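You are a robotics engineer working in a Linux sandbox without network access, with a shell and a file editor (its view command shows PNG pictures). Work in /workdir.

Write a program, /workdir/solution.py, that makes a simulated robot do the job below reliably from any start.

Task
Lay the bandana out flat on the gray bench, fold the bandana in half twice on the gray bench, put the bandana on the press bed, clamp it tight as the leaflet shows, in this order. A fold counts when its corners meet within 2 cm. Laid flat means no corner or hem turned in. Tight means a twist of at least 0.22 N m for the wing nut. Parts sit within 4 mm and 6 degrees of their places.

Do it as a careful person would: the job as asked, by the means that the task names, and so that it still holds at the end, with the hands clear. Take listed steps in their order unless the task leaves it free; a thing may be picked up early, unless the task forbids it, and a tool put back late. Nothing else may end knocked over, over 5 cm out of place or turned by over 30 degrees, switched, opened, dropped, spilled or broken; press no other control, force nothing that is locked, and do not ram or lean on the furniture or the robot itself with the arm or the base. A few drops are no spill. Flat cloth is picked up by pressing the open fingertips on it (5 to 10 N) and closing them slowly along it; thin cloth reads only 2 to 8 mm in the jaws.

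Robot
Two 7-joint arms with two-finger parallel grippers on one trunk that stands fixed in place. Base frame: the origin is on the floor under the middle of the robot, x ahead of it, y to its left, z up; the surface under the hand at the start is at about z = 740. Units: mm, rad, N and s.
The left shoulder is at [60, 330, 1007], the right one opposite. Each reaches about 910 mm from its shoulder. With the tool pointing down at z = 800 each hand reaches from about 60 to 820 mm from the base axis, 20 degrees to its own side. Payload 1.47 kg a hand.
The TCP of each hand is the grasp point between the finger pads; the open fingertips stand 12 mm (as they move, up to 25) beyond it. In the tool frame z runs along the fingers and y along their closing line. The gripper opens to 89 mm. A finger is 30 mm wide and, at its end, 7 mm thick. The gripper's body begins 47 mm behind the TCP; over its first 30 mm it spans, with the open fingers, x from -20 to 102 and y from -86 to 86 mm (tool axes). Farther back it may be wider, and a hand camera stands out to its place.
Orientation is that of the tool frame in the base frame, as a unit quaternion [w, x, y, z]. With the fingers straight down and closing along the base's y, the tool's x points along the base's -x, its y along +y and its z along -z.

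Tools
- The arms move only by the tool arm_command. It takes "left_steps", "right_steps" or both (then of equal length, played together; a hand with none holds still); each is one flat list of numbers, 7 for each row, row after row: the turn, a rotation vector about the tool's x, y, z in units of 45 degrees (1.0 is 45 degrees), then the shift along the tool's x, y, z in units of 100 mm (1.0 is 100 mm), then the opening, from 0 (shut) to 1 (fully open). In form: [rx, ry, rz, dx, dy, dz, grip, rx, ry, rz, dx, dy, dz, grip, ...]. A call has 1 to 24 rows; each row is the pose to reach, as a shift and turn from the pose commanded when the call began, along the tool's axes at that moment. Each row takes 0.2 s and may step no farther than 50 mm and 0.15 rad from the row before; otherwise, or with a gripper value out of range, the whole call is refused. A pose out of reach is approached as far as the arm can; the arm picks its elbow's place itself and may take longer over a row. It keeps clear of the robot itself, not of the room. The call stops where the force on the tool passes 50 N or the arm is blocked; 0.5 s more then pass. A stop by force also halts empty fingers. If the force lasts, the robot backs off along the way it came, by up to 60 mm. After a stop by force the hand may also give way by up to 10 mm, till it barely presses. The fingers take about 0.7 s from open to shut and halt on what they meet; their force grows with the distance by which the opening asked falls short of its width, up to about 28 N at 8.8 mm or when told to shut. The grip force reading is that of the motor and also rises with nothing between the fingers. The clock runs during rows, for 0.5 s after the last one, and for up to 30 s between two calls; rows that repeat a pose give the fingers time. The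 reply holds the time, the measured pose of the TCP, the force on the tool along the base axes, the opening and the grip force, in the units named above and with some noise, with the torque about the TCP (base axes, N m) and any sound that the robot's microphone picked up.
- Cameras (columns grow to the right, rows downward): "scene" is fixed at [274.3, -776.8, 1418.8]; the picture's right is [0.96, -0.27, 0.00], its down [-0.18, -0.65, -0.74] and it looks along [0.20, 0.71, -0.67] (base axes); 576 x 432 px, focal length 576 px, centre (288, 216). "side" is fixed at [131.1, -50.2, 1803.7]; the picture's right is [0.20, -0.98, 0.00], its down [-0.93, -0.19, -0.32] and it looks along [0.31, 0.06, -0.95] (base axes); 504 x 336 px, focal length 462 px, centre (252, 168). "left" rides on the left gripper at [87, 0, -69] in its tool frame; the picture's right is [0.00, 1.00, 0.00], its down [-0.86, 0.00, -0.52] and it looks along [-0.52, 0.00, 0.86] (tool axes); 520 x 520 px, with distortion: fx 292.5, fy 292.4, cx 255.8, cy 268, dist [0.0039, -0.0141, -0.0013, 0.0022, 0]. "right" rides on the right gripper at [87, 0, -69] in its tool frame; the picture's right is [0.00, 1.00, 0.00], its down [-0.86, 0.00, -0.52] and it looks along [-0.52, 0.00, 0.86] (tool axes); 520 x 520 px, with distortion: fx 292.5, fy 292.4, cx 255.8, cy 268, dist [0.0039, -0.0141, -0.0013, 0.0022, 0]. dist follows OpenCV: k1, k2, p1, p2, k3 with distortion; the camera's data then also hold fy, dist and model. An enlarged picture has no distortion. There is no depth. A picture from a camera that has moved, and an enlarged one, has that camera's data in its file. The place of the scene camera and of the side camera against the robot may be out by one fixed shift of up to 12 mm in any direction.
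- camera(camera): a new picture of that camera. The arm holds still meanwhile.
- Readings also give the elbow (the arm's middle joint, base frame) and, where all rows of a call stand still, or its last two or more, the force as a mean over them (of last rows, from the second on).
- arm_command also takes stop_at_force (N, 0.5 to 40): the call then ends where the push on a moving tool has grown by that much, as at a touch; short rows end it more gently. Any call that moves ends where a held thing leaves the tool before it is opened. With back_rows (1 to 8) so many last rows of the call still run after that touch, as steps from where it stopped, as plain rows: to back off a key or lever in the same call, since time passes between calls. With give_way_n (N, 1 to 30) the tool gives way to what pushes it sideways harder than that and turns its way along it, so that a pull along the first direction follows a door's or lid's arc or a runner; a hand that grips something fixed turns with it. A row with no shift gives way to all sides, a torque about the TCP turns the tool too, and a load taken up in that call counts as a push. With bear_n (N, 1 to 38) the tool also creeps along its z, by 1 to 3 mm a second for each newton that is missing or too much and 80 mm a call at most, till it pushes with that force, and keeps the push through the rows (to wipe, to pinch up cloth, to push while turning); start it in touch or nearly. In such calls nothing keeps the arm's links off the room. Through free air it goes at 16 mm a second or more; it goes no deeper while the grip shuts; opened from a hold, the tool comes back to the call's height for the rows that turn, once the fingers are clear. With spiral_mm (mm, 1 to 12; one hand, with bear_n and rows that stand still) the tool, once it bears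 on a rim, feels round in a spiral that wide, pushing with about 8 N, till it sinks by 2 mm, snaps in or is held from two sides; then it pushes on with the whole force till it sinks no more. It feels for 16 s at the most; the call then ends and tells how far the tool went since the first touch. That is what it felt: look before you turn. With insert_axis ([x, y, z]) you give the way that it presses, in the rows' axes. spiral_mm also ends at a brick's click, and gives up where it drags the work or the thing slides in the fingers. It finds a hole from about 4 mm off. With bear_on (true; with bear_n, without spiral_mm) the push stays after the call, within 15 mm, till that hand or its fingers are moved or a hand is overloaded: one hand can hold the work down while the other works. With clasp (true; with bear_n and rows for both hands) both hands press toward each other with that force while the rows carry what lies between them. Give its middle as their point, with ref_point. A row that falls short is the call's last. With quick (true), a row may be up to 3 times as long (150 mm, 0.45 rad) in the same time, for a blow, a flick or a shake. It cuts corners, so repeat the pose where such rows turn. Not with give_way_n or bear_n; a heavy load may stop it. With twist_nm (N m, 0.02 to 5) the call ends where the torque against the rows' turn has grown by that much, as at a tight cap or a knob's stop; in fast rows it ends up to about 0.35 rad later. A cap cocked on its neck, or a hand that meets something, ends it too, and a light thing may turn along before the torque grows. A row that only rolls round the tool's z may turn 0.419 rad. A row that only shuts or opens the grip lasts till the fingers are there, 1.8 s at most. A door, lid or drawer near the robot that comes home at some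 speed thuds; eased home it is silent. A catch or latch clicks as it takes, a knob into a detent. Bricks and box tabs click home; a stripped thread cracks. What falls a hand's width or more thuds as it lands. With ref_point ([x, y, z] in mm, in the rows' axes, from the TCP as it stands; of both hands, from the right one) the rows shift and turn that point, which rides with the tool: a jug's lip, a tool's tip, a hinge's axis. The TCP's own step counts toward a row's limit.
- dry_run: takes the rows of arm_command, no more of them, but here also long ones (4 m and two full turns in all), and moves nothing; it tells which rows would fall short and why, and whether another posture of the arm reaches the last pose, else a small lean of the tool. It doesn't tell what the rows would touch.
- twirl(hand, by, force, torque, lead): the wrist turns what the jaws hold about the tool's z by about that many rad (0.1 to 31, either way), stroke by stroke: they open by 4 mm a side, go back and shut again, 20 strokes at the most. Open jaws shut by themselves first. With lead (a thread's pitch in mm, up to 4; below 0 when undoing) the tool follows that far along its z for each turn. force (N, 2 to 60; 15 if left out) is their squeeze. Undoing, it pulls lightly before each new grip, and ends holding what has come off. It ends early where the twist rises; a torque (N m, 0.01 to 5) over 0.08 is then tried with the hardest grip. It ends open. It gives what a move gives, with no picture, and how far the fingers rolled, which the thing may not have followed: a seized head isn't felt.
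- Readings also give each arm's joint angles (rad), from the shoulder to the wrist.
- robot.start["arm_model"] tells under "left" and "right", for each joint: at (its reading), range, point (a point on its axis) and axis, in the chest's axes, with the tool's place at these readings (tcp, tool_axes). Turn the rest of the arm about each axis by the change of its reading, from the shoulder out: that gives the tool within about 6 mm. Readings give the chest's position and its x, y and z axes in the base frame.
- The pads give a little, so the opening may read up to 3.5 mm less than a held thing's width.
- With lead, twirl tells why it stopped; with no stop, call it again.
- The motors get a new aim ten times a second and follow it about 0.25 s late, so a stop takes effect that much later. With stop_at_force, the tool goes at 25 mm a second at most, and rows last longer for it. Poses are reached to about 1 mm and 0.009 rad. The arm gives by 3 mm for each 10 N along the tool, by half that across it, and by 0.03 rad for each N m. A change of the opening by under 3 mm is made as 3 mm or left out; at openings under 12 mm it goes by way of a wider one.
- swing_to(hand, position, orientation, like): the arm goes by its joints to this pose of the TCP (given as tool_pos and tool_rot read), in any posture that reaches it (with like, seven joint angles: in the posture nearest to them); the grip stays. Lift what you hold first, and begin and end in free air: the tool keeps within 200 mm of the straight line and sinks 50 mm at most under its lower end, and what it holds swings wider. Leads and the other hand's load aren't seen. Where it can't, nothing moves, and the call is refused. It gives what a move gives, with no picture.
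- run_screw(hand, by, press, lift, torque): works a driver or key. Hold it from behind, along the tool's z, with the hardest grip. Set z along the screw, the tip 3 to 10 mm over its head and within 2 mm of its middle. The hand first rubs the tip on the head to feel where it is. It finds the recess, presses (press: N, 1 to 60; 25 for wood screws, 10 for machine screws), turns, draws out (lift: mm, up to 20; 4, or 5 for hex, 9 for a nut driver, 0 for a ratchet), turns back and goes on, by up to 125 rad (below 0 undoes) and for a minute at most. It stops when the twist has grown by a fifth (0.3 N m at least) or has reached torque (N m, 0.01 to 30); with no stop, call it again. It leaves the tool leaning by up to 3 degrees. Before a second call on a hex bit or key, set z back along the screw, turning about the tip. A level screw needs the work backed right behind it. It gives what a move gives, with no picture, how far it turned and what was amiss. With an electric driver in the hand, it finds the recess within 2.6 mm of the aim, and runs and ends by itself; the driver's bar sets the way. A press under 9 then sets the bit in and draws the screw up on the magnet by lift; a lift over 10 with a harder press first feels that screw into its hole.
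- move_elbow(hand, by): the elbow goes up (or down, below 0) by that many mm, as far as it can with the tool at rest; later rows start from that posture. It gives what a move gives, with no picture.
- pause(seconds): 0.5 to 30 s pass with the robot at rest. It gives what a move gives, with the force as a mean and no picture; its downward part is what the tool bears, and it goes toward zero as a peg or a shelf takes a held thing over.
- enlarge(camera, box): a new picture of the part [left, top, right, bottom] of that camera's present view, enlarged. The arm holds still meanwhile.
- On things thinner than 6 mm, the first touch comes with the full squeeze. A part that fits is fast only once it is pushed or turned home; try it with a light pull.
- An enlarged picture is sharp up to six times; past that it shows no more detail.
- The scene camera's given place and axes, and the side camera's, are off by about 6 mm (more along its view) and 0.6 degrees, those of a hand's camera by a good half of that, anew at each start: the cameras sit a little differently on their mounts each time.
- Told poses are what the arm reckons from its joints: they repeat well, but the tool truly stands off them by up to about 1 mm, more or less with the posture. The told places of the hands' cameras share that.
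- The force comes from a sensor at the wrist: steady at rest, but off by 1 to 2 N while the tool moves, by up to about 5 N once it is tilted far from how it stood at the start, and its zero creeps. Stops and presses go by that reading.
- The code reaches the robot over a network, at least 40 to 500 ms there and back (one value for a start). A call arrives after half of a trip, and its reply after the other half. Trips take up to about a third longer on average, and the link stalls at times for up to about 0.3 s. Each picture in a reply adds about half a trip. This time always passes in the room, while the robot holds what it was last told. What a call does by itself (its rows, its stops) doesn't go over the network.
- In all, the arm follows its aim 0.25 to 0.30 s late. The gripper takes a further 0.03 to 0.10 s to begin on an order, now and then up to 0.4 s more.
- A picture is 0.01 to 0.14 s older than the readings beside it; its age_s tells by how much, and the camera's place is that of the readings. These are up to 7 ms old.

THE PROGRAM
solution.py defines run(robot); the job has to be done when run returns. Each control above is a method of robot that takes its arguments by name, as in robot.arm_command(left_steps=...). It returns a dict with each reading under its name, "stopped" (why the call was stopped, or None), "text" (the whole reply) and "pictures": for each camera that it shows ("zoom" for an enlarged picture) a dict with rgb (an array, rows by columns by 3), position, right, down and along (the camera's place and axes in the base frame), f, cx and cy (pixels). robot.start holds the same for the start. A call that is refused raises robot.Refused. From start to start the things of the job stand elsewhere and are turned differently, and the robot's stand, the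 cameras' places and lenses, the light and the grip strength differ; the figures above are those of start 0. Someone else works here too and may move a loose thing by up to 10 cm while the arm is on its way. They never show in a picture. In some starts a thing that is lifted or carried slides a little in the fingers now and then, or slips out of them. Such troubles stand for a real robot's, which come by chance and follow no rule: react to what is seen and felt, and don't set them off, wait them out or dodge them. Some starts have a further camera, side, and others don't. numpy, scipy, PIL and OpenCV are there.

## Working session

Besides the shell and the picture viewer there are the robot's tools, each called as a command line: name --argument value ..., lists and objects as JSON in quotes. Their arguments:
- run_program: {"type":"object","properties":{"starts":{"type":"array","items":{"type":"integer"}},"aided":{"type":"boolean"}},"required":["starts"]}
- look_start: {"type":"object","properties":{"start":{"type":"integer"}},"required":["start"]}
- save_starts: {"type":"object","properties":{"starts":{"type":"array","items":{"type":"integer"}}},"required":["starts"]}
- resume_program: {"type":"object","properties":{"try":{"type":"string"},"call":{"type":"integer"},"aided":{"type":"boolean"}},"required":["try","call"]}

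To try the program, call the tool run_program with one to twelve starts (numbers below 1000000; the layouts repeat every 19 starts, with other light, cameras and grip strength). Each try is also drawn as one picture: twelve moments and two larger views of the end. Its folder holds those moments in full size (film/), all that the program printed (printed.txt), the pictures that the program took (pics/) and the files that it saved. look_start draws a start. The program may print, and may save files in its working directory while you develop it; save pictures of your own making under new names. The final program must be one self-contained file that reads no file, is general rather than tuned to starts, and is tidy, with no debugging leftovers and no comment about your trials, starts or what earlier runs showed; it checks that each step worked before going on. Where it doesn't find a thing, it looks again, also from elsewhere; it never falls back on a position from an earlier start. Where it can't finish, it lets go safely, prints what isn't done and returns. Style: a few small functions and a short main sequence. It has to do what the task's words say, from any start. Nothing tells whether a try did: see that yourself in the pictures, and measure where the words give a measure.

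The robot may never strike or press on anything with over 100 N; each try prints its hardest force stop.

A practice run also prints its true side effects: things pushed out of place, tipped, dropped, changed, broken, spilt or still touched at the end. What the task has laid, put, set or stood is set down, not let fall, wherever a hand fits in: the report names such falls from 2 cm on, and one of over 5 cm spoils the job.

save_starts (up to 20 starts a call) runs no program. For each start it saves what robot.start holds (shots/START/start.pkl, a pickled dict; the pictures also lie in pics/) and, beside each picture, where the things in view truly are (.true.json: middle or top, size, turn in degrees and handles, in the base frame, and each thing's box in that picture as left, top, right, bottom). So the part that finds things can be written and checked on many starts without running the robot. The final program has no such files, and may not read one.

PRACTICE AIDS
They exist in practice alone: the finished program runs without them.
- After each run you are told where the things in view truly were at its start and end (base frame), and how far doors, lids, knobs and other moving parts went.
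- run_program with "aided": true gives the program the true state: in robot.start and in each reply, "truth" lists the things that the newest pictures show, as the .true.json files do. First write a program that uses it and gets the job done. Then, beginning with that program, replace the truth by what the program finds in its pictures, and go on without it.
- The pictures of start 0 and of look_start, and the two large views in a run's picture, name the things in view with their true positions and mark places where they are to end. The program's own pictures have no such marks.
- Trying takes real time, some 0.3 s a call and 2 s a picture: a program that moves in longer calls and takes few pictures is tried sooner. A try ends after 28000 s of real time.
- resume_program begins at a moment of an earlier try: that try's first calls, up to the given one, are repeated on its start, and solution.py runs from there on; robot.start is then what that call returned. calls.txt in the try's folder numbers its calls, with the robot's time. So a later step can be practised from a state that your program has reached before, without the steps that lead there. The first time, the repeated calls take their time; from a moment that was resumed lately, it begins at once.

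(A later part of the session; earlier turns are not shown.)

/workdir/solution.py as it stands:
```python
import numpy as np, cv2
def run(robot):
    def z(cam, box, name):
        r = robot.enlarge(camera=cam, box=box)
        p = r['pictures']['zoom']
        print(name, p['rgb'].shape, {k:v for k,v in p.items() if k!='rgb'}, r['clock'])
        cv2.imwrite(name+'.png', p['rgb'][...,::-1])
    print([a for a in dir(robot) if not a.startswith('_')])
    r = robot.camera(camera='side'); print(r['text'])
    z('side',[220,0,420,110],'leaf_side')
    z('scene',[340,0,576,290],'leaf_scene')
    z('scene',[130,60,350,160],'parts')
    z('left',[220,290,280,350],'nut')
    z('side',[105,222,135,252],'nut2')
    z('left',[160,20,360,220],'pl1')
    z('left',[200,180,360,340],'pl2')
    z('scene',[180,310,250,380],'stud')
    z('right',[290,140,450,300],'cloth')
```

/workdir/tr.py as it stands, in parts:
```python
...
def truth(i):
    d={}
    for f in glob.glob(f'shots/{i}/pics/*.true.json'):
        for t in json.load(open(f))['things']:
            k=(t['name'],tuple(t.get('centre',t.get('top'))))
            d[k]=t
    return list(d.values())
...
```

run_program --starts '[0]'

```text
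start 0: the program crashed; ended at 1 s after 2 calls; force stops 0; side effects: none; picture: runs/002_start0/film.png
truly, at the start (base frame, mm): bandana middle [508.0, 29.0, 767.0], its own corners [[420.0, 99.0, 741.0], [506.0, 31.0, 741.0], [565.0, -64.0, 741.0], [513.0, 75.0, 779.0]], 17% lying open; gray bench top [618.0, -10.0, 740.0], turned -90.0 degrees; press bed top [433.0, -335.0, 756.0], turned -90.0 degrees; diamond resist plate middle [438.0, 283.0, 770.0], turned -85.0 degrees; pressure puck middle [319.0, 211.0, 757.0], turned -85.0 degrees; clamp bar middle [425.0, 417.0, 762.0], turned -85.0 degrees; stop collar middle [347.0, 345.0, 757.0], turned -85.0 degrees; steel washer middle [528.0, 230.0, 757.0], turned -85.0 degrees; stop collar middle [516.0, 360.0, 757.0], turned -85.0 degrees; steel washer middle [587.0, 236.0, 757.0], turned -85.0 degrees; wing nut middle [244.0, 289.0, 748.0], turned 0.0 degrees; wing nut middle [663.0, 260.0, 748.0], turned 60.0 degrees; press parts board middle [434.0, 317.0, 750.0], turned -85.0 degrees; shibori press middle [433.0, -335.0, 782.0], turned -90.0 degrees; press leaflet middle [770.0, -76.0, 873.0], turned -75.0 degrees
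truly, at the end (base frame, mm): bandana middle [508.0, 29.0, 767.0], its own corners [[420.0, 99.0, 741.0], [506.0, 31.0, 741.0], [565.0, -64.0, 741.0], [513.0, 75.0, 779.0]], 17% lying open; gray bench top [618.0, -10.0, 740.0], turned -90.0 degrees; press bed top [433.0, -335.0, 756.0], turned -90.0 degrees; diamond resist plate middle [438.0, 283.0, 770.0], turned -85.0 degrees; pressure puck middle [319.0, 211.0, 757.0], turned -85.0 degrees; clamp bar middle [425.0, 417.0, 762.0], turned -85.0 degrees; stop collar middle [347.0, 345.0, 757.0], turned -85.0 degrees; steel washer middle [528.0, 230.0, 757.0], turned -85.0 degrees; stop collar middle [516.0, 360.0, 757.0], turned -85.0 degrees; steel washer middle [587.0, 236.0, 757.0], turned -85.0 degrees; wing nut middle [244.0, 289.0, 748.0], turned 0.0 degrees; wing nut middle [663.0, 260.0, 748.0], turned 60.0 degrees; press parts board middle [434.0, 317.0, 750.0], turned -85.0 degrees; shibori press middle [433.0, -335.0, 782.0], turned -90.0 degrees; press leaflet middle [770.0, -76.0, 873.0], turned -75.0 degrees
['Refused', 'start']
taken
Traceback (most recent call last):
  File "solution.py", line 10, in run
    z('side',[220,0,420,110],'leaf_side')
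    ~^^^^^^^^^^^^^^^^^^^^^^^^^^^^^^^^^^^^
  File "solution.py", line 6, in z
    print(name, p['rgb'].shape, {k:v for k,v in p.items() if k!='rgb'}, r['clock'])
                                                                        ~^^^^^^^^^
KeyError: 'clock'
```

```bash
cd /workdir; sed -i "s/, r\['clock'\])/, list(r))/" solution.py; ls runs/002_start0
```

```text
calls.txt
film
film.png
pics
printed.txt
solution.py
```

run_program --starts '[0]'

```text
start 0: the program ran to its end; ended at 5 s after 10 calls; force stops 0; side effects: none; picture: runs/003_start0/film.png
truly, at the start (base frame, mm): bandana middle [508.0, 29.0, 767.0], its own corners [[420.0, 99.0, 741.0], [506.0, 31.0, 741.0], [565.0, -64.0, 741.0], [513.0, 75.0, 779.0]], 17% lying open; gray bench top [618.0, -10.0, 740.0], turned -90.0 degrees; press bed top [433.0, -335.0, 756.0], turned -90.0 degrees; diamond resist plate middle [438.0, 283.0, 770.0], turned -85.0 degrees; pressure puck middle [319.0, 211.0, 757.0], turned -85.0 degrees; clamp bar middle [425.0, 417.0, 762.0], turned -85.0 degrees; stop collar middle [347.0, 345.0, 757.0], turned -85.0 degrees; steel washer middle [528.0, 230.0, 757.0], turned -85.0 degrees; stop collar middle [516.0, 360.0, 757.0], turned -85.0 degrees; steel washer middle [587.0, 236.0, 757.0], turned -85.0 degrees; wing nut middle [244.0, 289.0, 748.0], turned 0.0 degrees; wing nut middle [663.0, 260.0, 748.0], turned 60.0 degrees; press parts board middle [434.0, 317.0, 750.0], turned -85.0 degrees; shibori press middle [433.0, -335.0, 782.0], turned -90.0 degrees; press leaflet middle [770.0, -76.0, 873.0], turned -75.0 degrees
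truly, at the end (base frame, mm): bandana middle [508.0, 29.0, 767.0], its own corners [[420.0, 99.0, 741.0], [506.0, 31.0, 741.0], [565.0, -64.0, 741.0], [513.0, 75.0, 779.0]], 17% lying open; gray bench top [618.0, -10.0, 740.0], turned -90.0 degrees; press bed top [433.0, -335.0, 756.0], turned -90.0 degrees; diamond resist plate middle [438.0, 283.0, 770.0], turned -85.0 degrees; pressure puck middle [319.0, 211.0, 757.0], turned -85.0 degrees; clamp bar middle [425.0, 417.0, 762.0], turned -85.0 degrees; stop collar middle [347.0, 345.0, 757.0], turned -85.0 degrees; steel washer middle [528.0, 230.0, 757.0], turned -85.0 degrees; stop collar middle [516.0, 360.0, 757.0], turned -85.0 degrees; steel washer middle [587.0, 236.0, 757.0], turned -85.0 degrees; wing nut middle [244.0, 289.0, 748.0], turned 0.0 degrees; wing nut middle [663.0, 260.0, 748.0], turned 60.0 degrees; press parts board middle [434.0, 317.0, 750.0], turned -85.0 degrees; shibori press middle [433.0, -335.0, 782.0], turned -90.0 degrees; press leaflet middle [770.0, -76.0, 873.0], turned -75.0 degrees
0.6723]), 'f': 857.4, 'cx': 147.0, 'cy': 321.8, 'age_s': 0.108} ['stopped', 'text', '1.49 times; it has an f, cx and cy of its own', 'pictures']
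parts (432, 576, 3) {'position': array([ 274.3, -776.8, 1418.8]), 'right': array([ 0.9626, -0.2708,  0.    ]), 'down': array([-0.1821, -0.6472, -0.7402]), 'along': array([ 0.2005,  0.7126, -0.6723]), 'f': 1507.0, 'cx': 413.7, 'cy': 493.5, 'age_s': 0.08} ['stopped', 'text', '2.62 times; it has an f, cx and cy of its own', 'pictures']
nut (520, 520, 3) {'position': array([ 344.3,  261. , 1100.8]), 'right': array([ 0.0012,  1.    , -0.0018]), 'down': array([0.8548, 0.    , 0.519 ]), 'along': array([ 0.5191, -0.0021, -0.8548]), 'f': 2528.8, 'cx': 310.5, 'cy': -190.0, 'age_s': 0.094} ['stopped', 'text', '8.65 times; it has an f, cx and cy of its own', 'pictures']
nut2 (336, 504, 3) {'position': array([ 131.1,  -50.2, 1803.7]), 'right': array([ 0.2024, -0.9793,  0.    ]), 'down': array([-0.9277, -0.1917, -0.3202]), 'along': array([ 0.3136,  0.0648, -0.9473]), 'f': 5169.7, 'cx': 1730.4, 'cy': -604.8, 'age_s': 0.076} ['stopped', 'text', '11.20 times; it has an f, cx and cy of its own', 'pictures']
pl1 (520, 520, 3) {'position': array([ 344.3,  261. , 1100.8]), 'right': array([ 0.0012,  1.    , -0.0018]), 'down': array([ 8.548e-01, -1.000e-04,  5.191e-01]), 'along': array([ 0.5191, -0.0021, -0.8548]), 'f': 755.3, 'cx': 250.8, 'cy': 643.4, 'age_s': 0.106} ['stopped', 'text', '2.58 times; it has an f, cx and cy of its own', 'pictures']
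pl2 (520, 520, 3) {'position': array([ 344.3,  261.1, 1100.8]), 'right': array([ 0.0012,  1.    , -0.0018]), 'down': array([0.8548, 0.    , 0.5191]), 'along': array([ 0.5191, -0.0021, -0.8548]), 'f': 950.0, 'cx': 182.0, 'cy': 285.7, 'age_s': 0.078} ['stopped', 'text', '3.25 times; it has an f, cx and cy of its own', 'pictures']
stud (432, 576, 3) {'position': array([ 274.3, -776.8, 1418.8]), 'right': array([ 0.9626, -0.2708,  0.    ]), 'down': array([-0.1821, -0.6472, -0.7402]), 'along': array([ 0.2005,  0.7126, -0.6723]), 'f': 3552.2, 'cx': 738.5, 'cy': -580.1, 'age_s': 0.081} ['stopped', 'text', '6.17 times; it has an f, cx and cy of its own', 'pictures']
cloth (520, 520, 3) {'position': array([ 356.6, -131.5, 1123.5]), 'right': array([ 1.e-04,  1.e+00, -3.e-04]), 'down': array([0.856 , 0.    , 0.5169]), 'along': array([ 5.169e-01, -4.000e-04, -8.560e-01]), 'f': 951.6, 'cx': -110.4, 'cy': 415.3, 'age_s': 0.108} ['stopped', 'text', '3.25 times; it has an f, cx and cy of its own', 'pictures']
```

```bash
cd /workdir; ls runs/003_start0 runs/003_start0/pics; cat runs/003_start0/calls.txt; cd runs/003_start0; python3 -c "
import cv2,numpy as np
n=['leaf_side','leaf_scene','parts','nut','nut2','pl1','pl2','stud','cloth']
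import glob
ims=[]
for a in n:
    f=glob.glob('**/'+a+'.png',recursive=True)[0]
    im=cv2.imread(f); c=np.zeros((520,576,3),np.uint8); c[:im.shape[0],:im.shape[1]]=im; ims.append(c)
cv2.imwrite('/workdir/v/a.png',np.vstack([np.hstack(ims[r*3:r*3+3]) for r in range(3)]))
"
```

```text
runs/003_start0:
calls.txt
cloth.png
film
film.png
leaf_scene.png
leaf_side.png
nut.png
nut2.png
parts.png
pics
pl1.png
pl2.png
printed.txt
solution.py
stud.png

runs/003_start0/pics:
000_left.json
000_left.png
000_right.json
000_right.png
000_scene.json
000_scene.png
000_side.json
000_side.png
001_side.json
001_side.png
002_zoom.json
002_zoom.png
003_zoom.json
003_zoom.png
004_zoom.json
004_zoom.png
005_zoom.json
005_zoom.png
006_zoom.json
006_zoom.png
007_zoom.json
007_zoom.png
008_zoom.json
008_zoom.png
009_zoom.json
009_zoom.png
010_zoom.json
010_zoom.png
1 0.2 s camera
2 0.7 s enlarge
3 1.2 s enlarge
4 1.6 s enlarge
5 2.1 s enlarge
6 2.7 s enlarge
7 3.2 s enlarge
8 3.6 s enlarge
9 4.1 s enlarge
10 4.6 s enlarge
```

View /workdir/v/a.png

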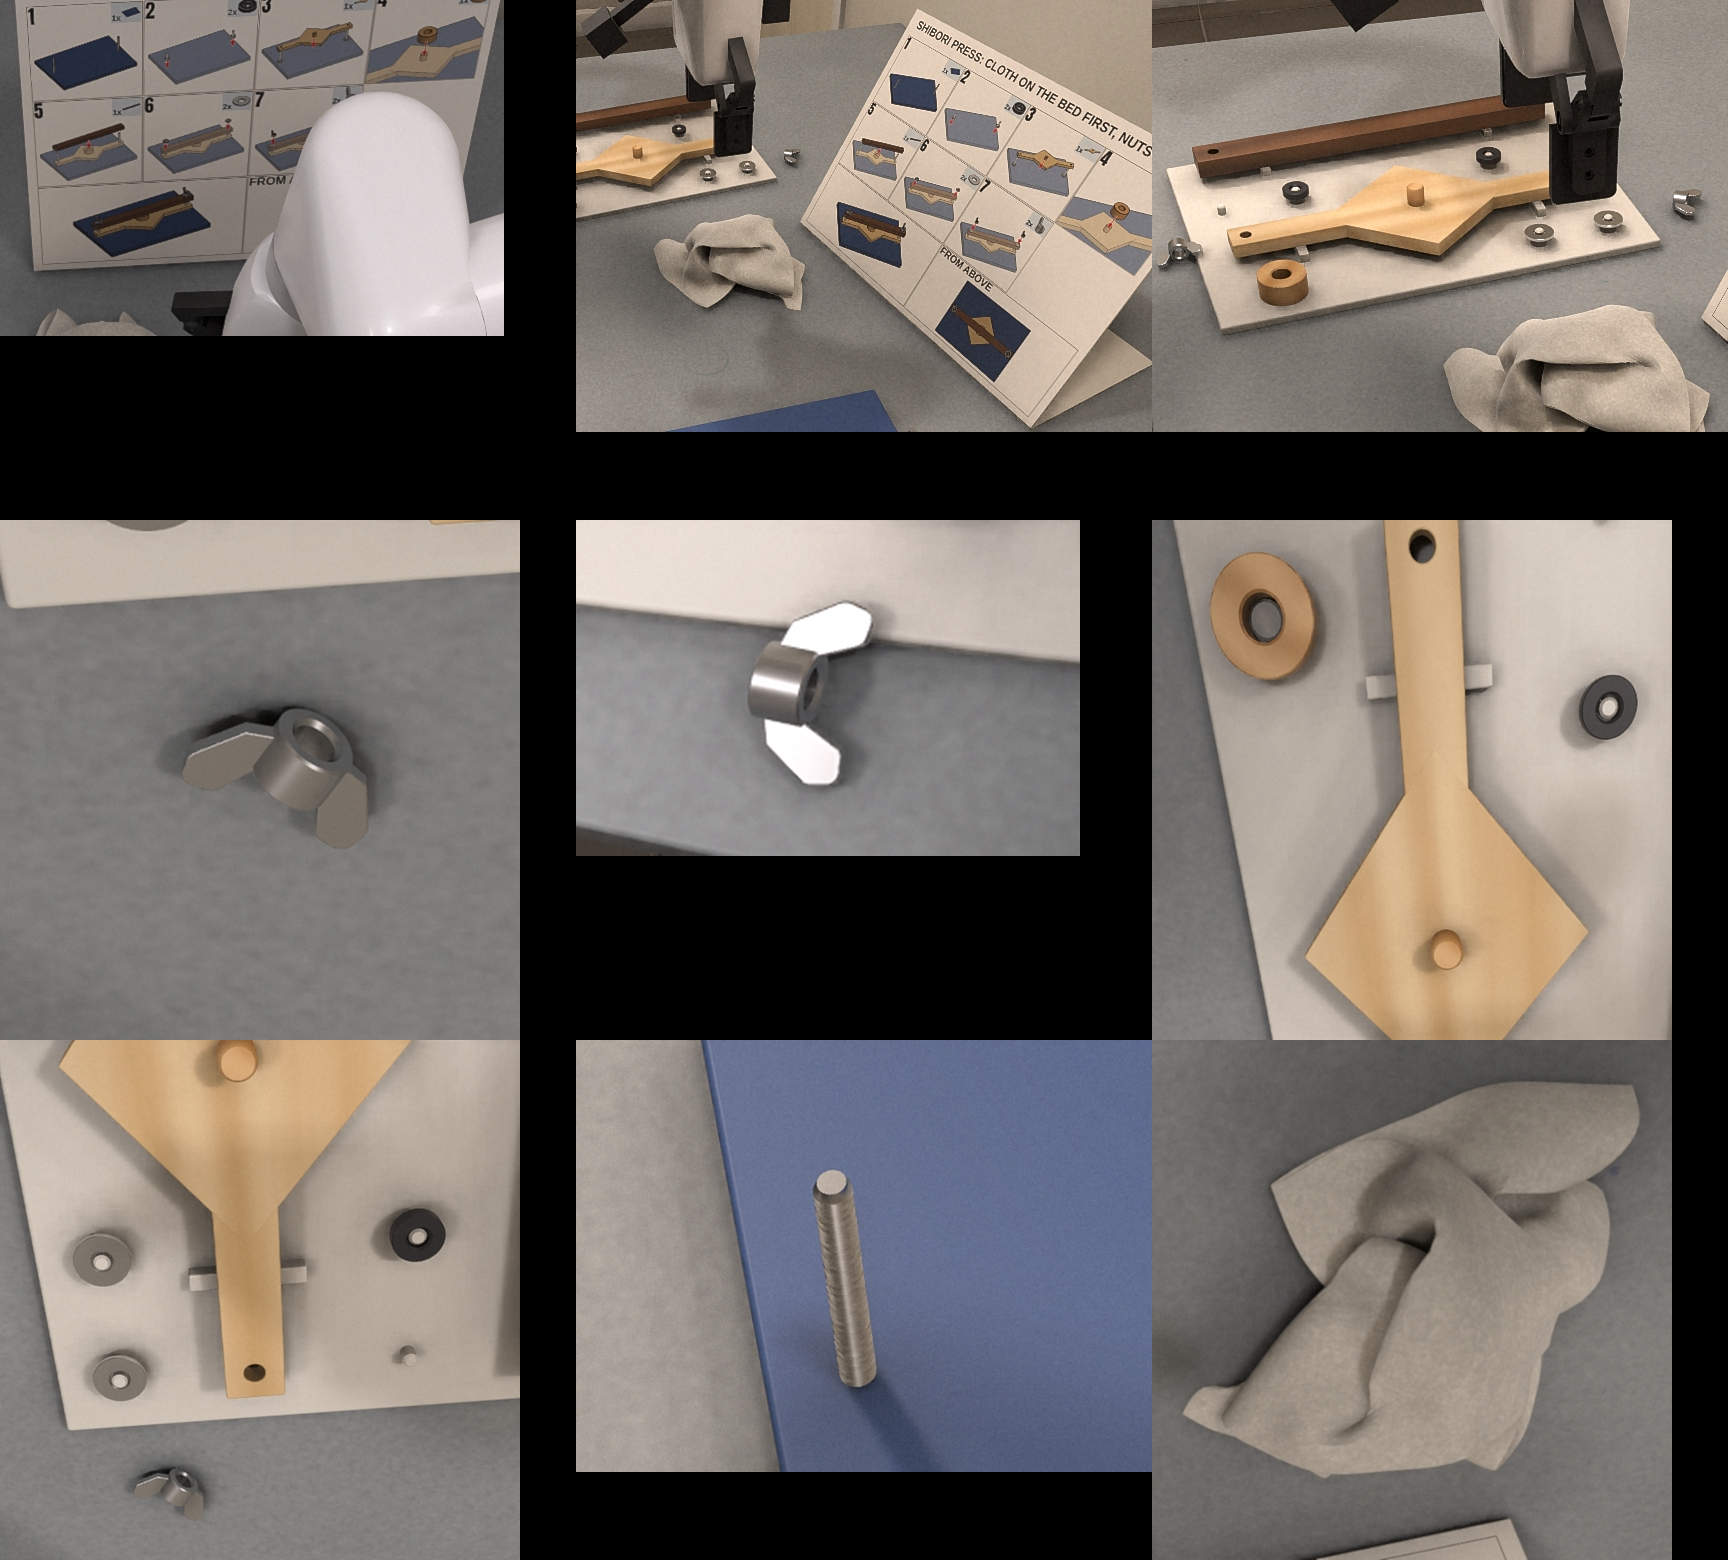

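```bash
cd /workdir; cat > lib0.py <<'E'
import time
import numpy as np, cv2
from scipy.spatial.transform import Rotation as Rot

DOWN = np.diag([-1.0, 1.0, -1.0])
def rz(a): return Rot.from_euler('z', a, degrees=True).as_matrix()
def ry(a): return Rot.from_euler('y', a, degrees=True).as_matrix()
def rx(a): return Rot.from_euler('x', a, degrees=True).as_matrix()
def down(yaw=0, tilt=0):
    "tilt>0: fingers point forward (camera side down); tilt<0: camera side up"
    return rz(yaw) @ ry(-tilt) @ DOWN
def quat(R):
    q = Rot.from_matrix(R).as_quat(); return [float(q[3]), float(q[0]), float(q[1]), float(q[2])]

class Bot:
    def __init__(s, robot):
        s.r = robot; s.last = robot.start; s.p = {}; s.R = {}; s.g = {}; s.n = 0
        s.read(robot.start)
        for h in ('left', 'right'):
            s.g[h] = 1.0 if s.last[h + '_width'] > 85 else 0.0
    def read(s, r):
        if 'left_tool_pos' in r:
            s.last = r
            for h in ('left', 'right'):
                s.p[h] = np.array(r[h + '_tool_pos'], float)
                w, x, y, z = r[h + '_tool_rot']
                s.R[h] = Rot.from_quat([x, y, z, w]).as_matrix()
        return r
    def rows(s, h, poses):
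        out = []
        for p, R, g in poses:
            out += list(Rot.from_matrix(s.R[h].T @ R).as_rotvec() / (np.pi / 4)) + list(s.R[h].T @ (p - s.p[h]) / 100) + [g]
        return [float(v) for v in out]
    def play(s, paths, **kw):
        n = max(len(v) for v in paths.values())
        paths = {h: v + [v[-1]] * (n - len(v)) for h, v in paths.items()}
        for i in range(0, n, 24):
            t = time.time()
            r = s.r.arm_command(**{h + '_steps': s.rows(h, v[i:i + 24]) for h, v in paths.items()}, **kw)
            s.read(r)
            for h in paths: s.g[h] = paths[h][i:i + 24][-1][2]
            print('cmd', len(paths[list(paths)[0]][i:i+24]), 'rows %.1fs' % (time.time() - t), 'clk', r.get('clock'), 'stop', r['stopped'], list(r.get('pictures', {})), *[f"{h} {r[h+'_tool_pos']} F{r[h+'_wrist_force']} w{r[h+'_width']}" for h in paths])
            if r['stopped']: break
        return r
    def line(s, h, p=None, R=None, g=None, step=40, turn=0.13, n=None, frm=None):
        p0, R0, g0 = frm or (s.p[h], s.R[h], s.g[h])
        p = p0 if p is None else np.array(p, float); R = R0 if R is None else R; g = g0 if g is None else g
        rv = Rot.from_matrix(R0.T @ R).as_rotvec()
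        n = n or max(1, int(np.ceil(max(np.linalg.norm(p - p0) / step, np.linalg.norm(rv) / turn))))
        return [(p0 + (p - p0) * k / n, R0 @ Rot.from_rotvec(rv * k / n).as_matrix(), g) for k in range(1, n + 1)]
    def go(s, h, p=None, R=None, g=None, step=40, turn=0.13, n=None, **kw):
        return s.play({h: s.line(h, p, R, g, step, turn, n)}, **kw)
    def shot(s, cam, name=None, box=None):
        t = time.time()
        r = s.r.camera(camera=cam) if box is None else s.r.enlarge(camera=cam, box=box)
        p = r['pictures'][cam if box is None else 'zoom']
        if name: cv2.imwrite(name + '.png', p['rgb'][..., ::-1])
        print('shot', cam, name, '%.1fs' % (time.time() - t))
        s.truth = r.get('truth')
        return p
def thing(truth, name):
    if isinstance(truth, dict): truth = truth.get('things', truth)
    return [t for t in truth if t['name'] == name]
E
cat > mont.py <<'E'
import sys,glob,cv2,numpy as np,os
# usage: mont.py out cols size files...
out,cols,size=sys.argv[1],int(sys.argv[2]),int(sys.argv[3])
ims=[]
for f in sys.argv[4:]:
    im=cv2.imread(f)
    if im is None: continue
    k=size/max(im.shape[:2]); im=cv2.resize(im,None,fx=k,fy=k,interpolation=cv2.INTER_AREA if k<1 else cv2.INTER_CUBIC)
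    cv2.putText(im,os.path.basename(f)[:-4],(4,16),0,0.5,(0,255,0),1,cv2.LINE_AA); ims.append(im)
H=max(i.shape[0] for i in ims); W=max(i.shape[1] for i in ims)
rows=(len(ims)+cols-1)//cols
c=np.zeros((rows*H,cols*W,3),np.uint8)
for k,im in enumerate(ims): c[k//cols*H:k//cols*H+im.shape[0],k%cols*W:k%cols*W+im.shape[1]]=im
cv2.imwrite(out,c)
E
cat > e.py <<'E'
def run(robot):
    b = Bot(robot)
    print(robot.start.get('truth'))
    r = b.play({'right': b.line('right', [480, -150, 1020], down(15, 80)), 'left': b.line('left', [430, 330, 1050])})
    print(r['text']); print(list(r))
    b.shot('right', 'a0')
    b.shot('right', 'a1', [100, 100, 420, 420])
    b.go('right', [430, -100, 1050], down(0, 0))
    b.go('right', [508, 29, 900], down(0, 0), g=0.6)
    b.shot('right', 'a2')
    b.go('right', [508, 29, 830])
    b.go('right', [508, 29, 760], stop_at_force=5)
    b.shot('scene', 'a3')
    b.go('right', g=0, n=5)
    b.go('right', [450, -20, 1100], step=25)
    b.shot('scene', 'a4')
    print(thing(b.truth, 'bandana'))
    b.go('right', [450, -20, 1220], step=25)
    b.shot('scene', 'a5')
    print(thing(b.truth, 'bandana'))
    b.shot('left', 'a6')
    b.shot('right', 'a7')
    b.shot('side', 'a8')
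E
cat lib0.py e.py > solution.py
```

```text
(no output)
```

run_program --starts '[0]' --aided true

```text
start 0: the program ran to its end; ended at 29 s after 17 calls; force stops 0; side effects: bandana is still touched; picture: runs/004_start0/film.png
truly, at the start (base frame, mm): bandana middle [508.0, 29.0, 767.0], its own corners [[420.0, 99.0, 741.0], [506.0, 31.0, 741.0], [565.0, -64.0, 741.0], [513.0, 75.0, 779.0]], 17% lying open; gray bench top [618.0, -10.0, 740.0], turned -90.0 degrees; press bed top [433.0, -335.0, 756.0], turned -90.0 degrees; diamond resist plate middle [438.0, 283.0, 770.0], turned -85.0 degrees; pressure puck middle [319.0, 211.0, 757.0], turned -85.0 degrees; clamp bar middle [425.0, 417.0, 762.0], turned -85.0 degrees; stop collar middle [347.0, 345.0, 757.0], turned -85.0 degrees; steel washer middle [528.0, 230.0, 757.0], turned -85.0 degrees; stop collar middle [516.0, 360.0, 757.0], turned -85.0 degrees; steel washer middle [587.0, 236.0, 757.0], turned -85.0 degrees; wing nut middle [244.0, 289.0, 748.0], turned 0.0 degrees; wing nut middle [663.0, 260.0, 748.0], turned 60.0 degrees; press parts board middle [434.0, 317.0, 750.0], turned -85.0 degrees; shibori press middle [433.0, -335.0, 782.0], turned -90.0 degrees; press leaflet middle [770.0, -76.0, 873.0], turned -75.0 degrees
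truly, at the end (base frame, mm): bandana middle [456.0, -20.0, 1184.0], its own corners [[354.0, 13.0, 1140.0], [505.0, -30.0, 1094.0], [502.0, -62.0, 1122.0], [451.0, 12.0, 1183.0]], 12% lying open; gray bench top [618.0, -10.0, 740.0], turned -90.0 degrees; press bed top [433.0, -335.0, 756.0], turned -90.0 degrees; diamond resist plate middle [438.0, 283.0, 770.0], turned -85.0 degrees; pressure puck middle [319.0, 211.0, 757.0], turned -85.0 degrees; clamp bar middle [425.0, 417.0, 762.0], turned -85.0 degrees; stop collar middle [347.0, 345.0, 757.0], turned -85.0 degrees; steel washer middle [528.0, 230.0, 757.0], turned -85.0 degrees; stop collar middle [516.0, 360.0, 757.0], turned -85.0 degrees; steel washer middle [587.0, 236.0, 757.0], turned -85.0 degrees; wing nut middle [244.0, 289.0, 748.0], turned 0.0 degrees; wing nut middle [663.0, 260.0, 748.0], turned 60.0 degrees; press parts board middle [434.0, 317.0, 750.0], turned -85.0 degrees
0.085]
right_wrist_force: [-0.6, 0.2, 0.0]
right_torque: [0.0, -0.02, -0.03]
right_width: 88.8
right_finger_force: 0.2
right_joint angles: [0.656, -0.489, -0.209, 2.745, -2.726, 0.576, -0.412]
right_elbow: [-6.9, -394.9, 1290.0]
left joints allow a turn about the tool's z of: [1.047, -6.283]
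right joints allow a turn about the tool's z of: [5.061, -3.491]
chest position: [0.1, -0.0, 1007.0]
chest axes: [[1.0, 0.0, 0.0], [0.0, 1.0, 0.0], [0.0, 0.0, 1.0]]
['stopped', 'text', 'clock', 'left_tool_pos', 'left_tool_rot', 'left_wrist_force', 'left_torque', 'left_width', 'left_finger_force', 'left_joint angles', 'left_elbow', 'right_tool_pos', 'right_tool_rot', 'right_wrist_force', 'right_torque', 'right_width', 'right_finger_force', 'right_joint angles', 'right_elbow', "left joints allow a turn about the tool's z of", "right joints allow a turn about the tool's z of", 'chest position', 'chest axes', 'truth', 'pictures']
shot right a0 1.1s
shot right a1 1.1s
cmd 11 rows 3.3s clk 7.7 stop None [] right [429.1, -99.5, 1050.4] F[0.0, -0.2, -0.2] w88.8
cmd 6 rows 3.1s clk 10.5 stop None [] right [508.8, 28.6, 900.9] F[0.2, 0.1, -0.1] w52.8
shot right a2 1.5s
cmd 2 rows 2.6s clk 12.3 stop None [] right [508.3, 29.7, 830.9] F[0.5, 0.4, 0.7] w52.8
cmd 2 rows 19.2s clk 16.1 stop stopped in row 2 (right hand): the force on the tool changed by as much as was asked; the commanded pose now lies on the row's line, as far along as the tool got [] right [507.8, 29.2, 766.7] F[0.4, 0.4, 2.0] w53.2
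shot scene a3 2.8s
cmd 5 rows 22.3s clk 19.7 stop None [] right [508.9, 28.6, 771.9] F[-0.5, -1.3, 9.4] w8.4
cmd 14 rows 37.4s clk 24.2 stop None [] right [450.9, -19.1, 1093.2] F[0.0, 0.1, -0.1] w6.4
shot scene a4 4.6s
[{'name': 'bandana', 'centre': [457.0, -20.0, 1056.0], 'corners': [[360.0, -44.0, 1042.0], [534.0, -59.0, 1065.0], [512.0, 10.0, 1042.0], [358.0, 21.0, 1027.0]], 'top_z': 1117.0, 'own_corners': [[355.0, 13.0, 1012.0], [506.0, -30.0, 966.0], [503.0, -61.0, 995.0], [451.0, 12.0, 1055.0]], 'lies_open': 0.12}]
cmd 6 rows 16.5s clk 26.8 stop None [] right [449.9, -19.9, 1220.8] F[0.3, 0.1, 0.0] w6.4
shot scene a5 2.8s
[{'name': 'bandana', 'centre': [456.0, -20.0, 1184.0], 'corners': [[359.0, -45.0, 1169.0], [533.0, -60.0, 1192.0], [511.0, 9.0, 1170.0], [358.0, 20.0, 1154.0]], 'top_z': 1244.0, 'own_corners': [[354.0, 13.0, 1139.0], [505.0, -31.0, 1094.0], [501.0, -63.0, 1123.0], [451.0, 12.0, 1183.0]], 'lies_open': 0.12}]
shot left a6 4.1s
shot right a7 4.7s
shot side a8 3.4s
```

```bash
cd /workdir; d=$(ls -d runs/* | tail -1); cut -c1-400 $d/printed.txt; python3 mont.py v/a.png 3 520 $d/a?.png
```

```text
[{'name': 'bandana', 'centre': [508.0, 29.0, 767.0], 'corners': [[457.0, -38.0, 747.0], [565.0, -64.0, 741.0], [570.0, 66.0, 784.0], [420.0, 99.0, 741.0]], 'top_z': 814.0, 'own_corners': [[420.0, 99.0, 741.0], [506.0, 31.0, 741.0], [565.0, -64.0, 741.0], [513.0, 75.0, 779.0]], 'lies_open': 0.17}, {'name': 'gray bench', 'top': [618.0, -10.0, 740.0], 'size': [1370.0, 810.0], 'yaw': -90.0}, {'name': 
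cmd 11 rows 3.5s clk 3.2 stop None [] right [480.3, -149.8, 1019.6] F[-0.6, 0.2, 0.0] w88.8 left [429.7, 330.4, 1049.6] F[-0.3, -0.1, -0.1] w88.8
clock: 3.2
left_tool_pos: [429.7, 330.4, 1049.6]
left_tool_rot: [0.001, 0.0, 1.0, -0.001]
left_wrist_force: [-0.3, -0.1, -0.1]
left_torque: [0.01, -0.05, 0.01]
left_width: 88.8
left_finger_force: 0.0
left_joint angles: [1.154, -0.665, -0.86, 2.145, -0.487, 1.478, -2.681]
left_elbow: [34.1, 487.1, 1259.2]
right_tool_pos: [480.3, -149.8, 1019.6]
right_tool_rot: [0.637, -0.099, 0.76, 0.085]
right_wrist_force: [-0.6, 0.2, 0.0]
right_torque: [0.0, -0.02, -0.03]
right_width: 88.8
right_finger_force: 0.2
right_joint angles: [0.656, -0.489, -0.209, 2.745, -2.726, 0.576, -0.412]
right_elbow: [-6.9, -394.9, 1290.0]
left joints allow a turn about the tool's z of: [1.047, -6.283]
right joints allow a turn about the tool's z of: [5.061, -3.491]
chest position: [0.1, -0.0, 1007.0]
chest axes: [[1.0, 0.0, 0.0], [0.0, 1.0, 0.0], [0.0, 0.0, 1.0]]
['stopped', 'text', 'clock', 'left_tool_pos', 'left_tool_rot', 'left_wrist_force', 'left_torque', 'left_width', 'left_finger_force', 'left_joint angles', 'left_elbow', 'right_tool_pos', 'right_tool_rot', 'right_wrist_force', 'right_torque', 'right_width', 'right_finger_force', 'right_joint angles', 'right_elbow', "left joints allow a turn about the tool's z of", "right joints allow a turn about th
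shot right a0 1.1s
shot right a1 1.1s
cmd 11 rows 3.3s clk 7.7 stop None [] right [429.1, -99.5, 1050.4] F[0.0, -0.2, -0.2] w88.8
cmd 6 rows 3.1s clk 10.5 stop None [] right [508.8, 28.6, 900.9] F[0.2, 0.1, -0.1] w52.8
shot right a2 1.5s
cmd 2 rows 2.6s clk 12.3 stop None [] right [508.3, 29.7, 830.9] F[0.5, 0.4, 0.7] w52.8
cmd 2 rows 19.2s clk 16.1 stop stopped in row 2 (right hand): the force on the tool changed by as much as was asked; the commanded pose now lies on the row's line, as far along as the tool got [] right [507.8, 29.2, 766.7] F[0.4, 0.4, 2.0] w53.2
shot scene a3 2.8s
cmd 5 rows 22.3s clk 19.7 stop None [] right [508.9, 28.6, 771.9] F[-0.5, -1.3, 9.4] w8.4
cmd 14 rows 37.4s clk 24.2 stop None [] right [450.9, -19.1, 1093.2] F[0.0, 0.1, -0.1] w6.4
shot scene a4 4.6s
[{'name': 'bandana', 'centre': [457.0, -20.0, 1056.0], 'corners': [[360.0, -44.0, 1042.0], [534.0, -59.0, 1065.0], [512.0, 10.0, 1042.0], [358.0, 21.0, 1027.0]], 'top_z': 1117.0, 'own_corners': [[355.0, 13.0, 1012.0], [506.0, -30.0, 966.0], [503.0, -61.0, 995.0], [451.0, 12.0, 1055.0]], 'lies_open': 0.12}]
cmd 6 rows 16.5s clk 26.8 stop None [] right [449.9, -19.9, 1220.8] F[0.3, 0.1, 0.0] w6.4
shot scene a5 2.8s
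[{'name': 'bandana', 'centre': [456.0, -20.0, 1184.0], 'corners': [[359.0, -45.0, 1169.0], [533.0, -60.0, 1192.0], [511.0, 9.0, 1170.0], [358.0, 20.0, 1154.0]], 'top_z': 1244.0, 'own_corners': [[354.0, 13.0, 1139.0], [505.0, -31.0, 1094.0], [501.0, -63.0, 1123.0], [451.0, 12.0, 1183.0]], 'lies_open': 0.12}]
shot left a6 4.1s
shot right a7 4.7s
shot side a8 3.4s
```

View /workdir/v/a.png

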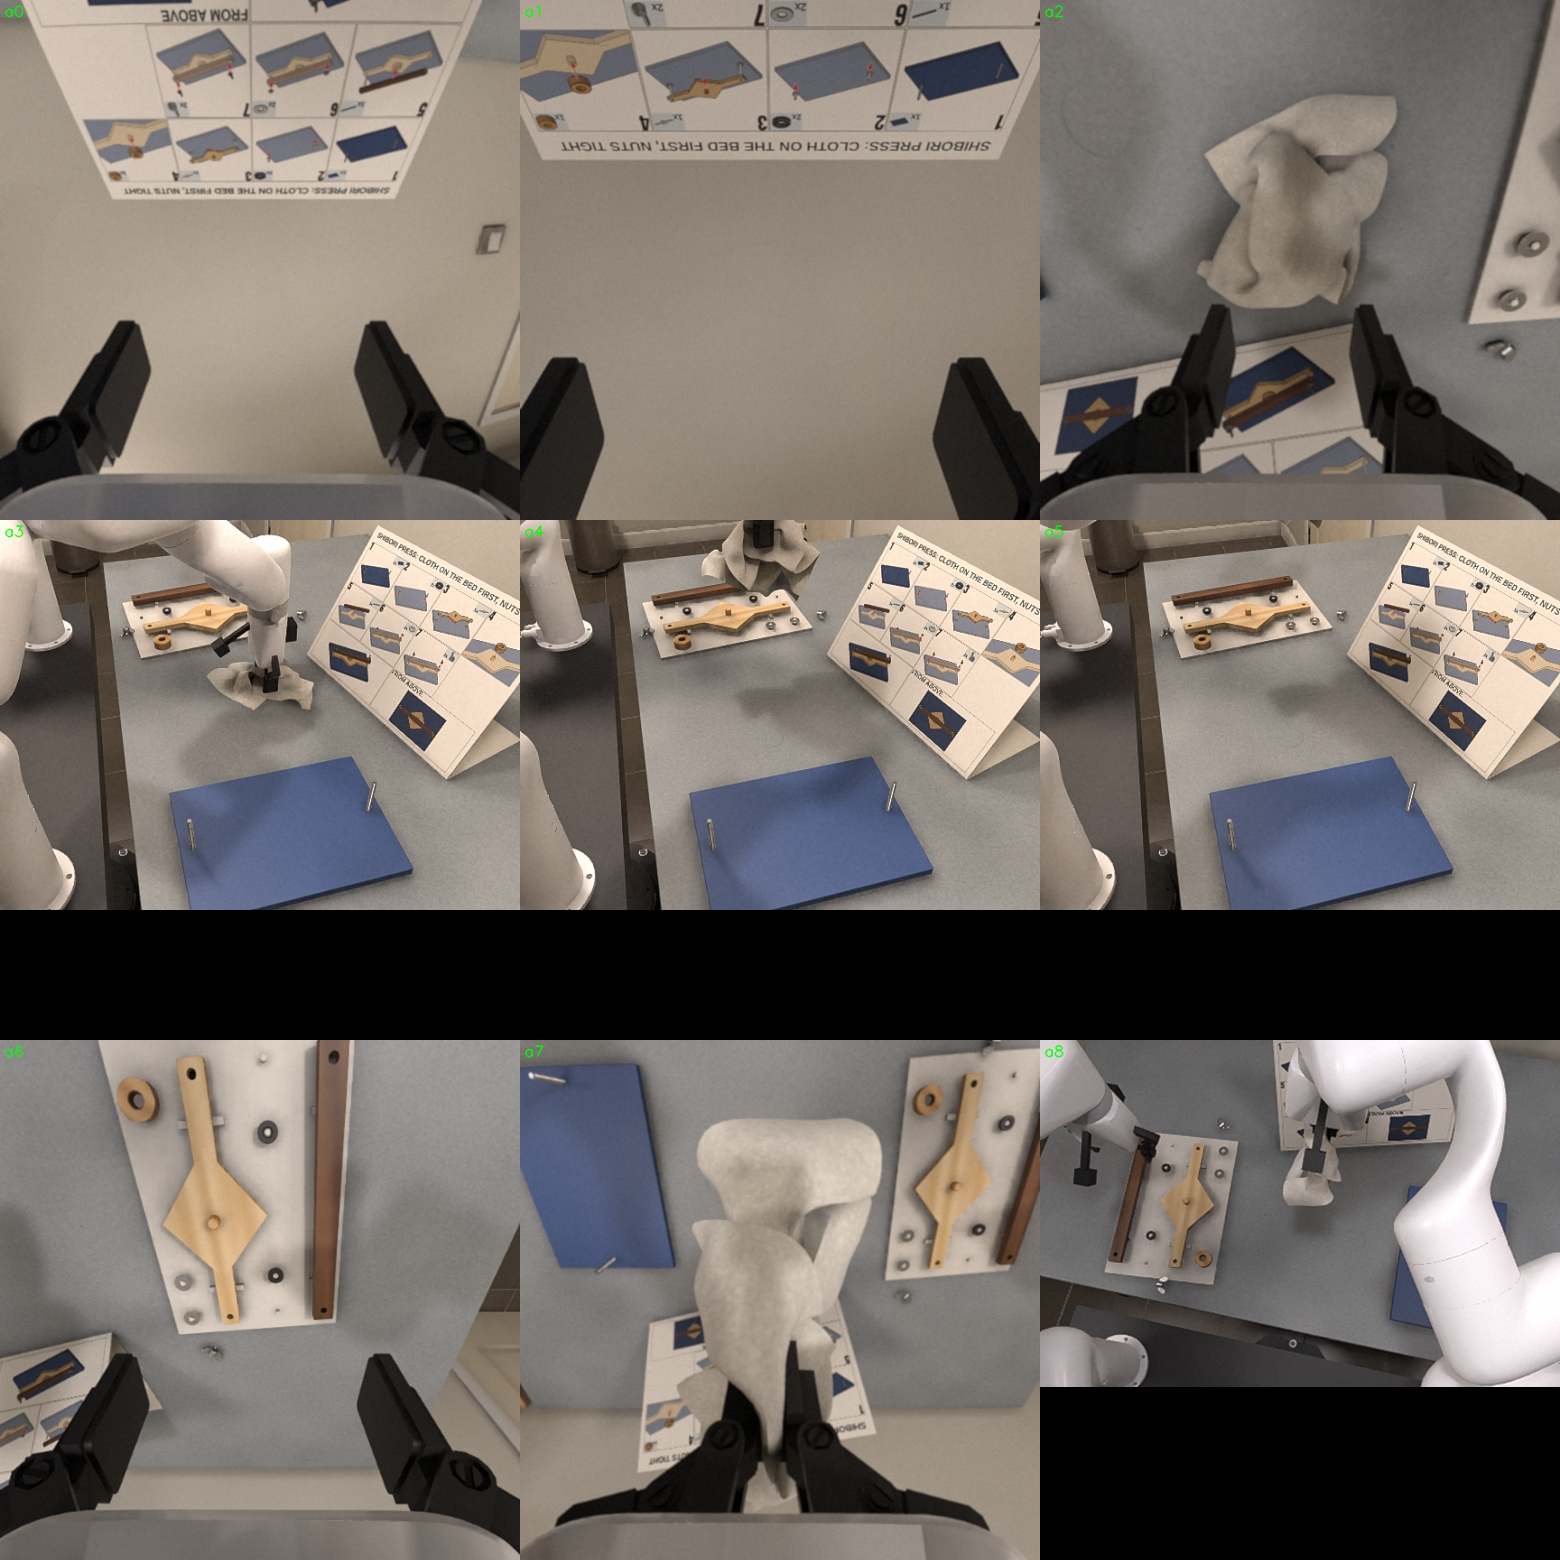

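```bash
cd /workdir; python3 - <<'E'
s=open('lib0.py').read()
s=s.replace("DOWN = np.diag","def log(*a):\n    with open('log.txt','a') as f: print(*a,file=f)\nDOWN = np.diag").replace("            print('cmd'","            log('cmd'").replace("        print('shot'","        log('shot'").replace("r['stopped'], list(r.get('pictures', {})),","(r['stopped'] or '')[:70],")
s=s.replace("        if name: cv2.imwrite(name + '.png', p['rgb'][..., ::-1])","        if name: cv2.imwrite(name + '.png', p['rgb'][..., ::-1]); __import__('pickle').dump((p, r.get('truth')), open(name + '.pkl', 'wb'))")
s+='''
def look(b, h, at, dist, yaw=0, tilt=-31):
    R = down(yaw, tilt)
    cam = np.array(at, float) - dist * (R @ np.array([-0.52, 0, 0.854]))
    return cam - R @ np.array([87, 0, -69.]), R
'''
open('lib0.py','w').write(s)
E
cat > e.py <<'E'
def run(robot):
    b = Bot(robot)
    T = robot.start['truth']
    c = thing(T, 'bandana')[0]; bed = np.array(thing(T, 'press bed')[0]['top'])
    mid = np.array([bed[0], bed[1] + 320, 740])
    cs = np.array(c['own_corners']); cen = np.array(c['centre'])
    k = np.argmax(np.linalg.norm((cs - cen)[:, :2], axis=1)); q = cs[k]
    d = (cen - q)[:2]; d /= np.linalg.norm(d)
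    log(c, k)
    p, R = look(b, 'right', cen, 300)
    b.play({'right': b.line('right', p, R), 'left': b.line('left', [350, mid[1] + 420, 1000])})
    b.shot('right', 'a0')
    yaw = (np.degrees(np.arctan2(d[1], d[0])) + 90) % 180 - 90
    g = np.r_[q[:2] + 14 * d, q[2] + 60]
    b.go('right', g + [0, 0, 60], down(yaw), g=0.5)
    b.go('right', [g[0], g[1], max(q[2] + 10, 778)])
    b.go('right', [g[0], g[1], 750], stop_at_force=4)
    b.shot('right', 'a1')
    b.play({'right': [(b.p['right'], b.R['right'], w) for w in np.linspace(0.45, 0, 6)]}, bear_n=6)
    b.shot('right', 'a2')
    pl, Rl = look(b, 'left', [mid[0], mid[1], 1020], 420, -90, 59)
    b.play({'right': b.line('right', [mid[0], mid[1], 1250], down(0)), 'left': b.line('left', pl, Rl)})
    b.shot('left', 'a3'); log(thing(b.truth, 'bandana'))
    b.shot('right', 'a4')
    b.play({'right': b.line('right', [mid[0] + 150, mid[1] + 0, 1180]) + b.line('right', [mid[0] - 220, mid[1], 800], frm=([mid[0] + 150, mid[1], 1180], down(0), 0))})
    b.go('right', g=0.6, n=2)
    p, R = look(b, 'right', mid, 400)
    b.go('right', p, R)
    b.shot('right', 'a5'); log(thing(b.truth, 'bandana'))
E
cat lib0.py e.py > solution.py
```

```text
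(no output)
```

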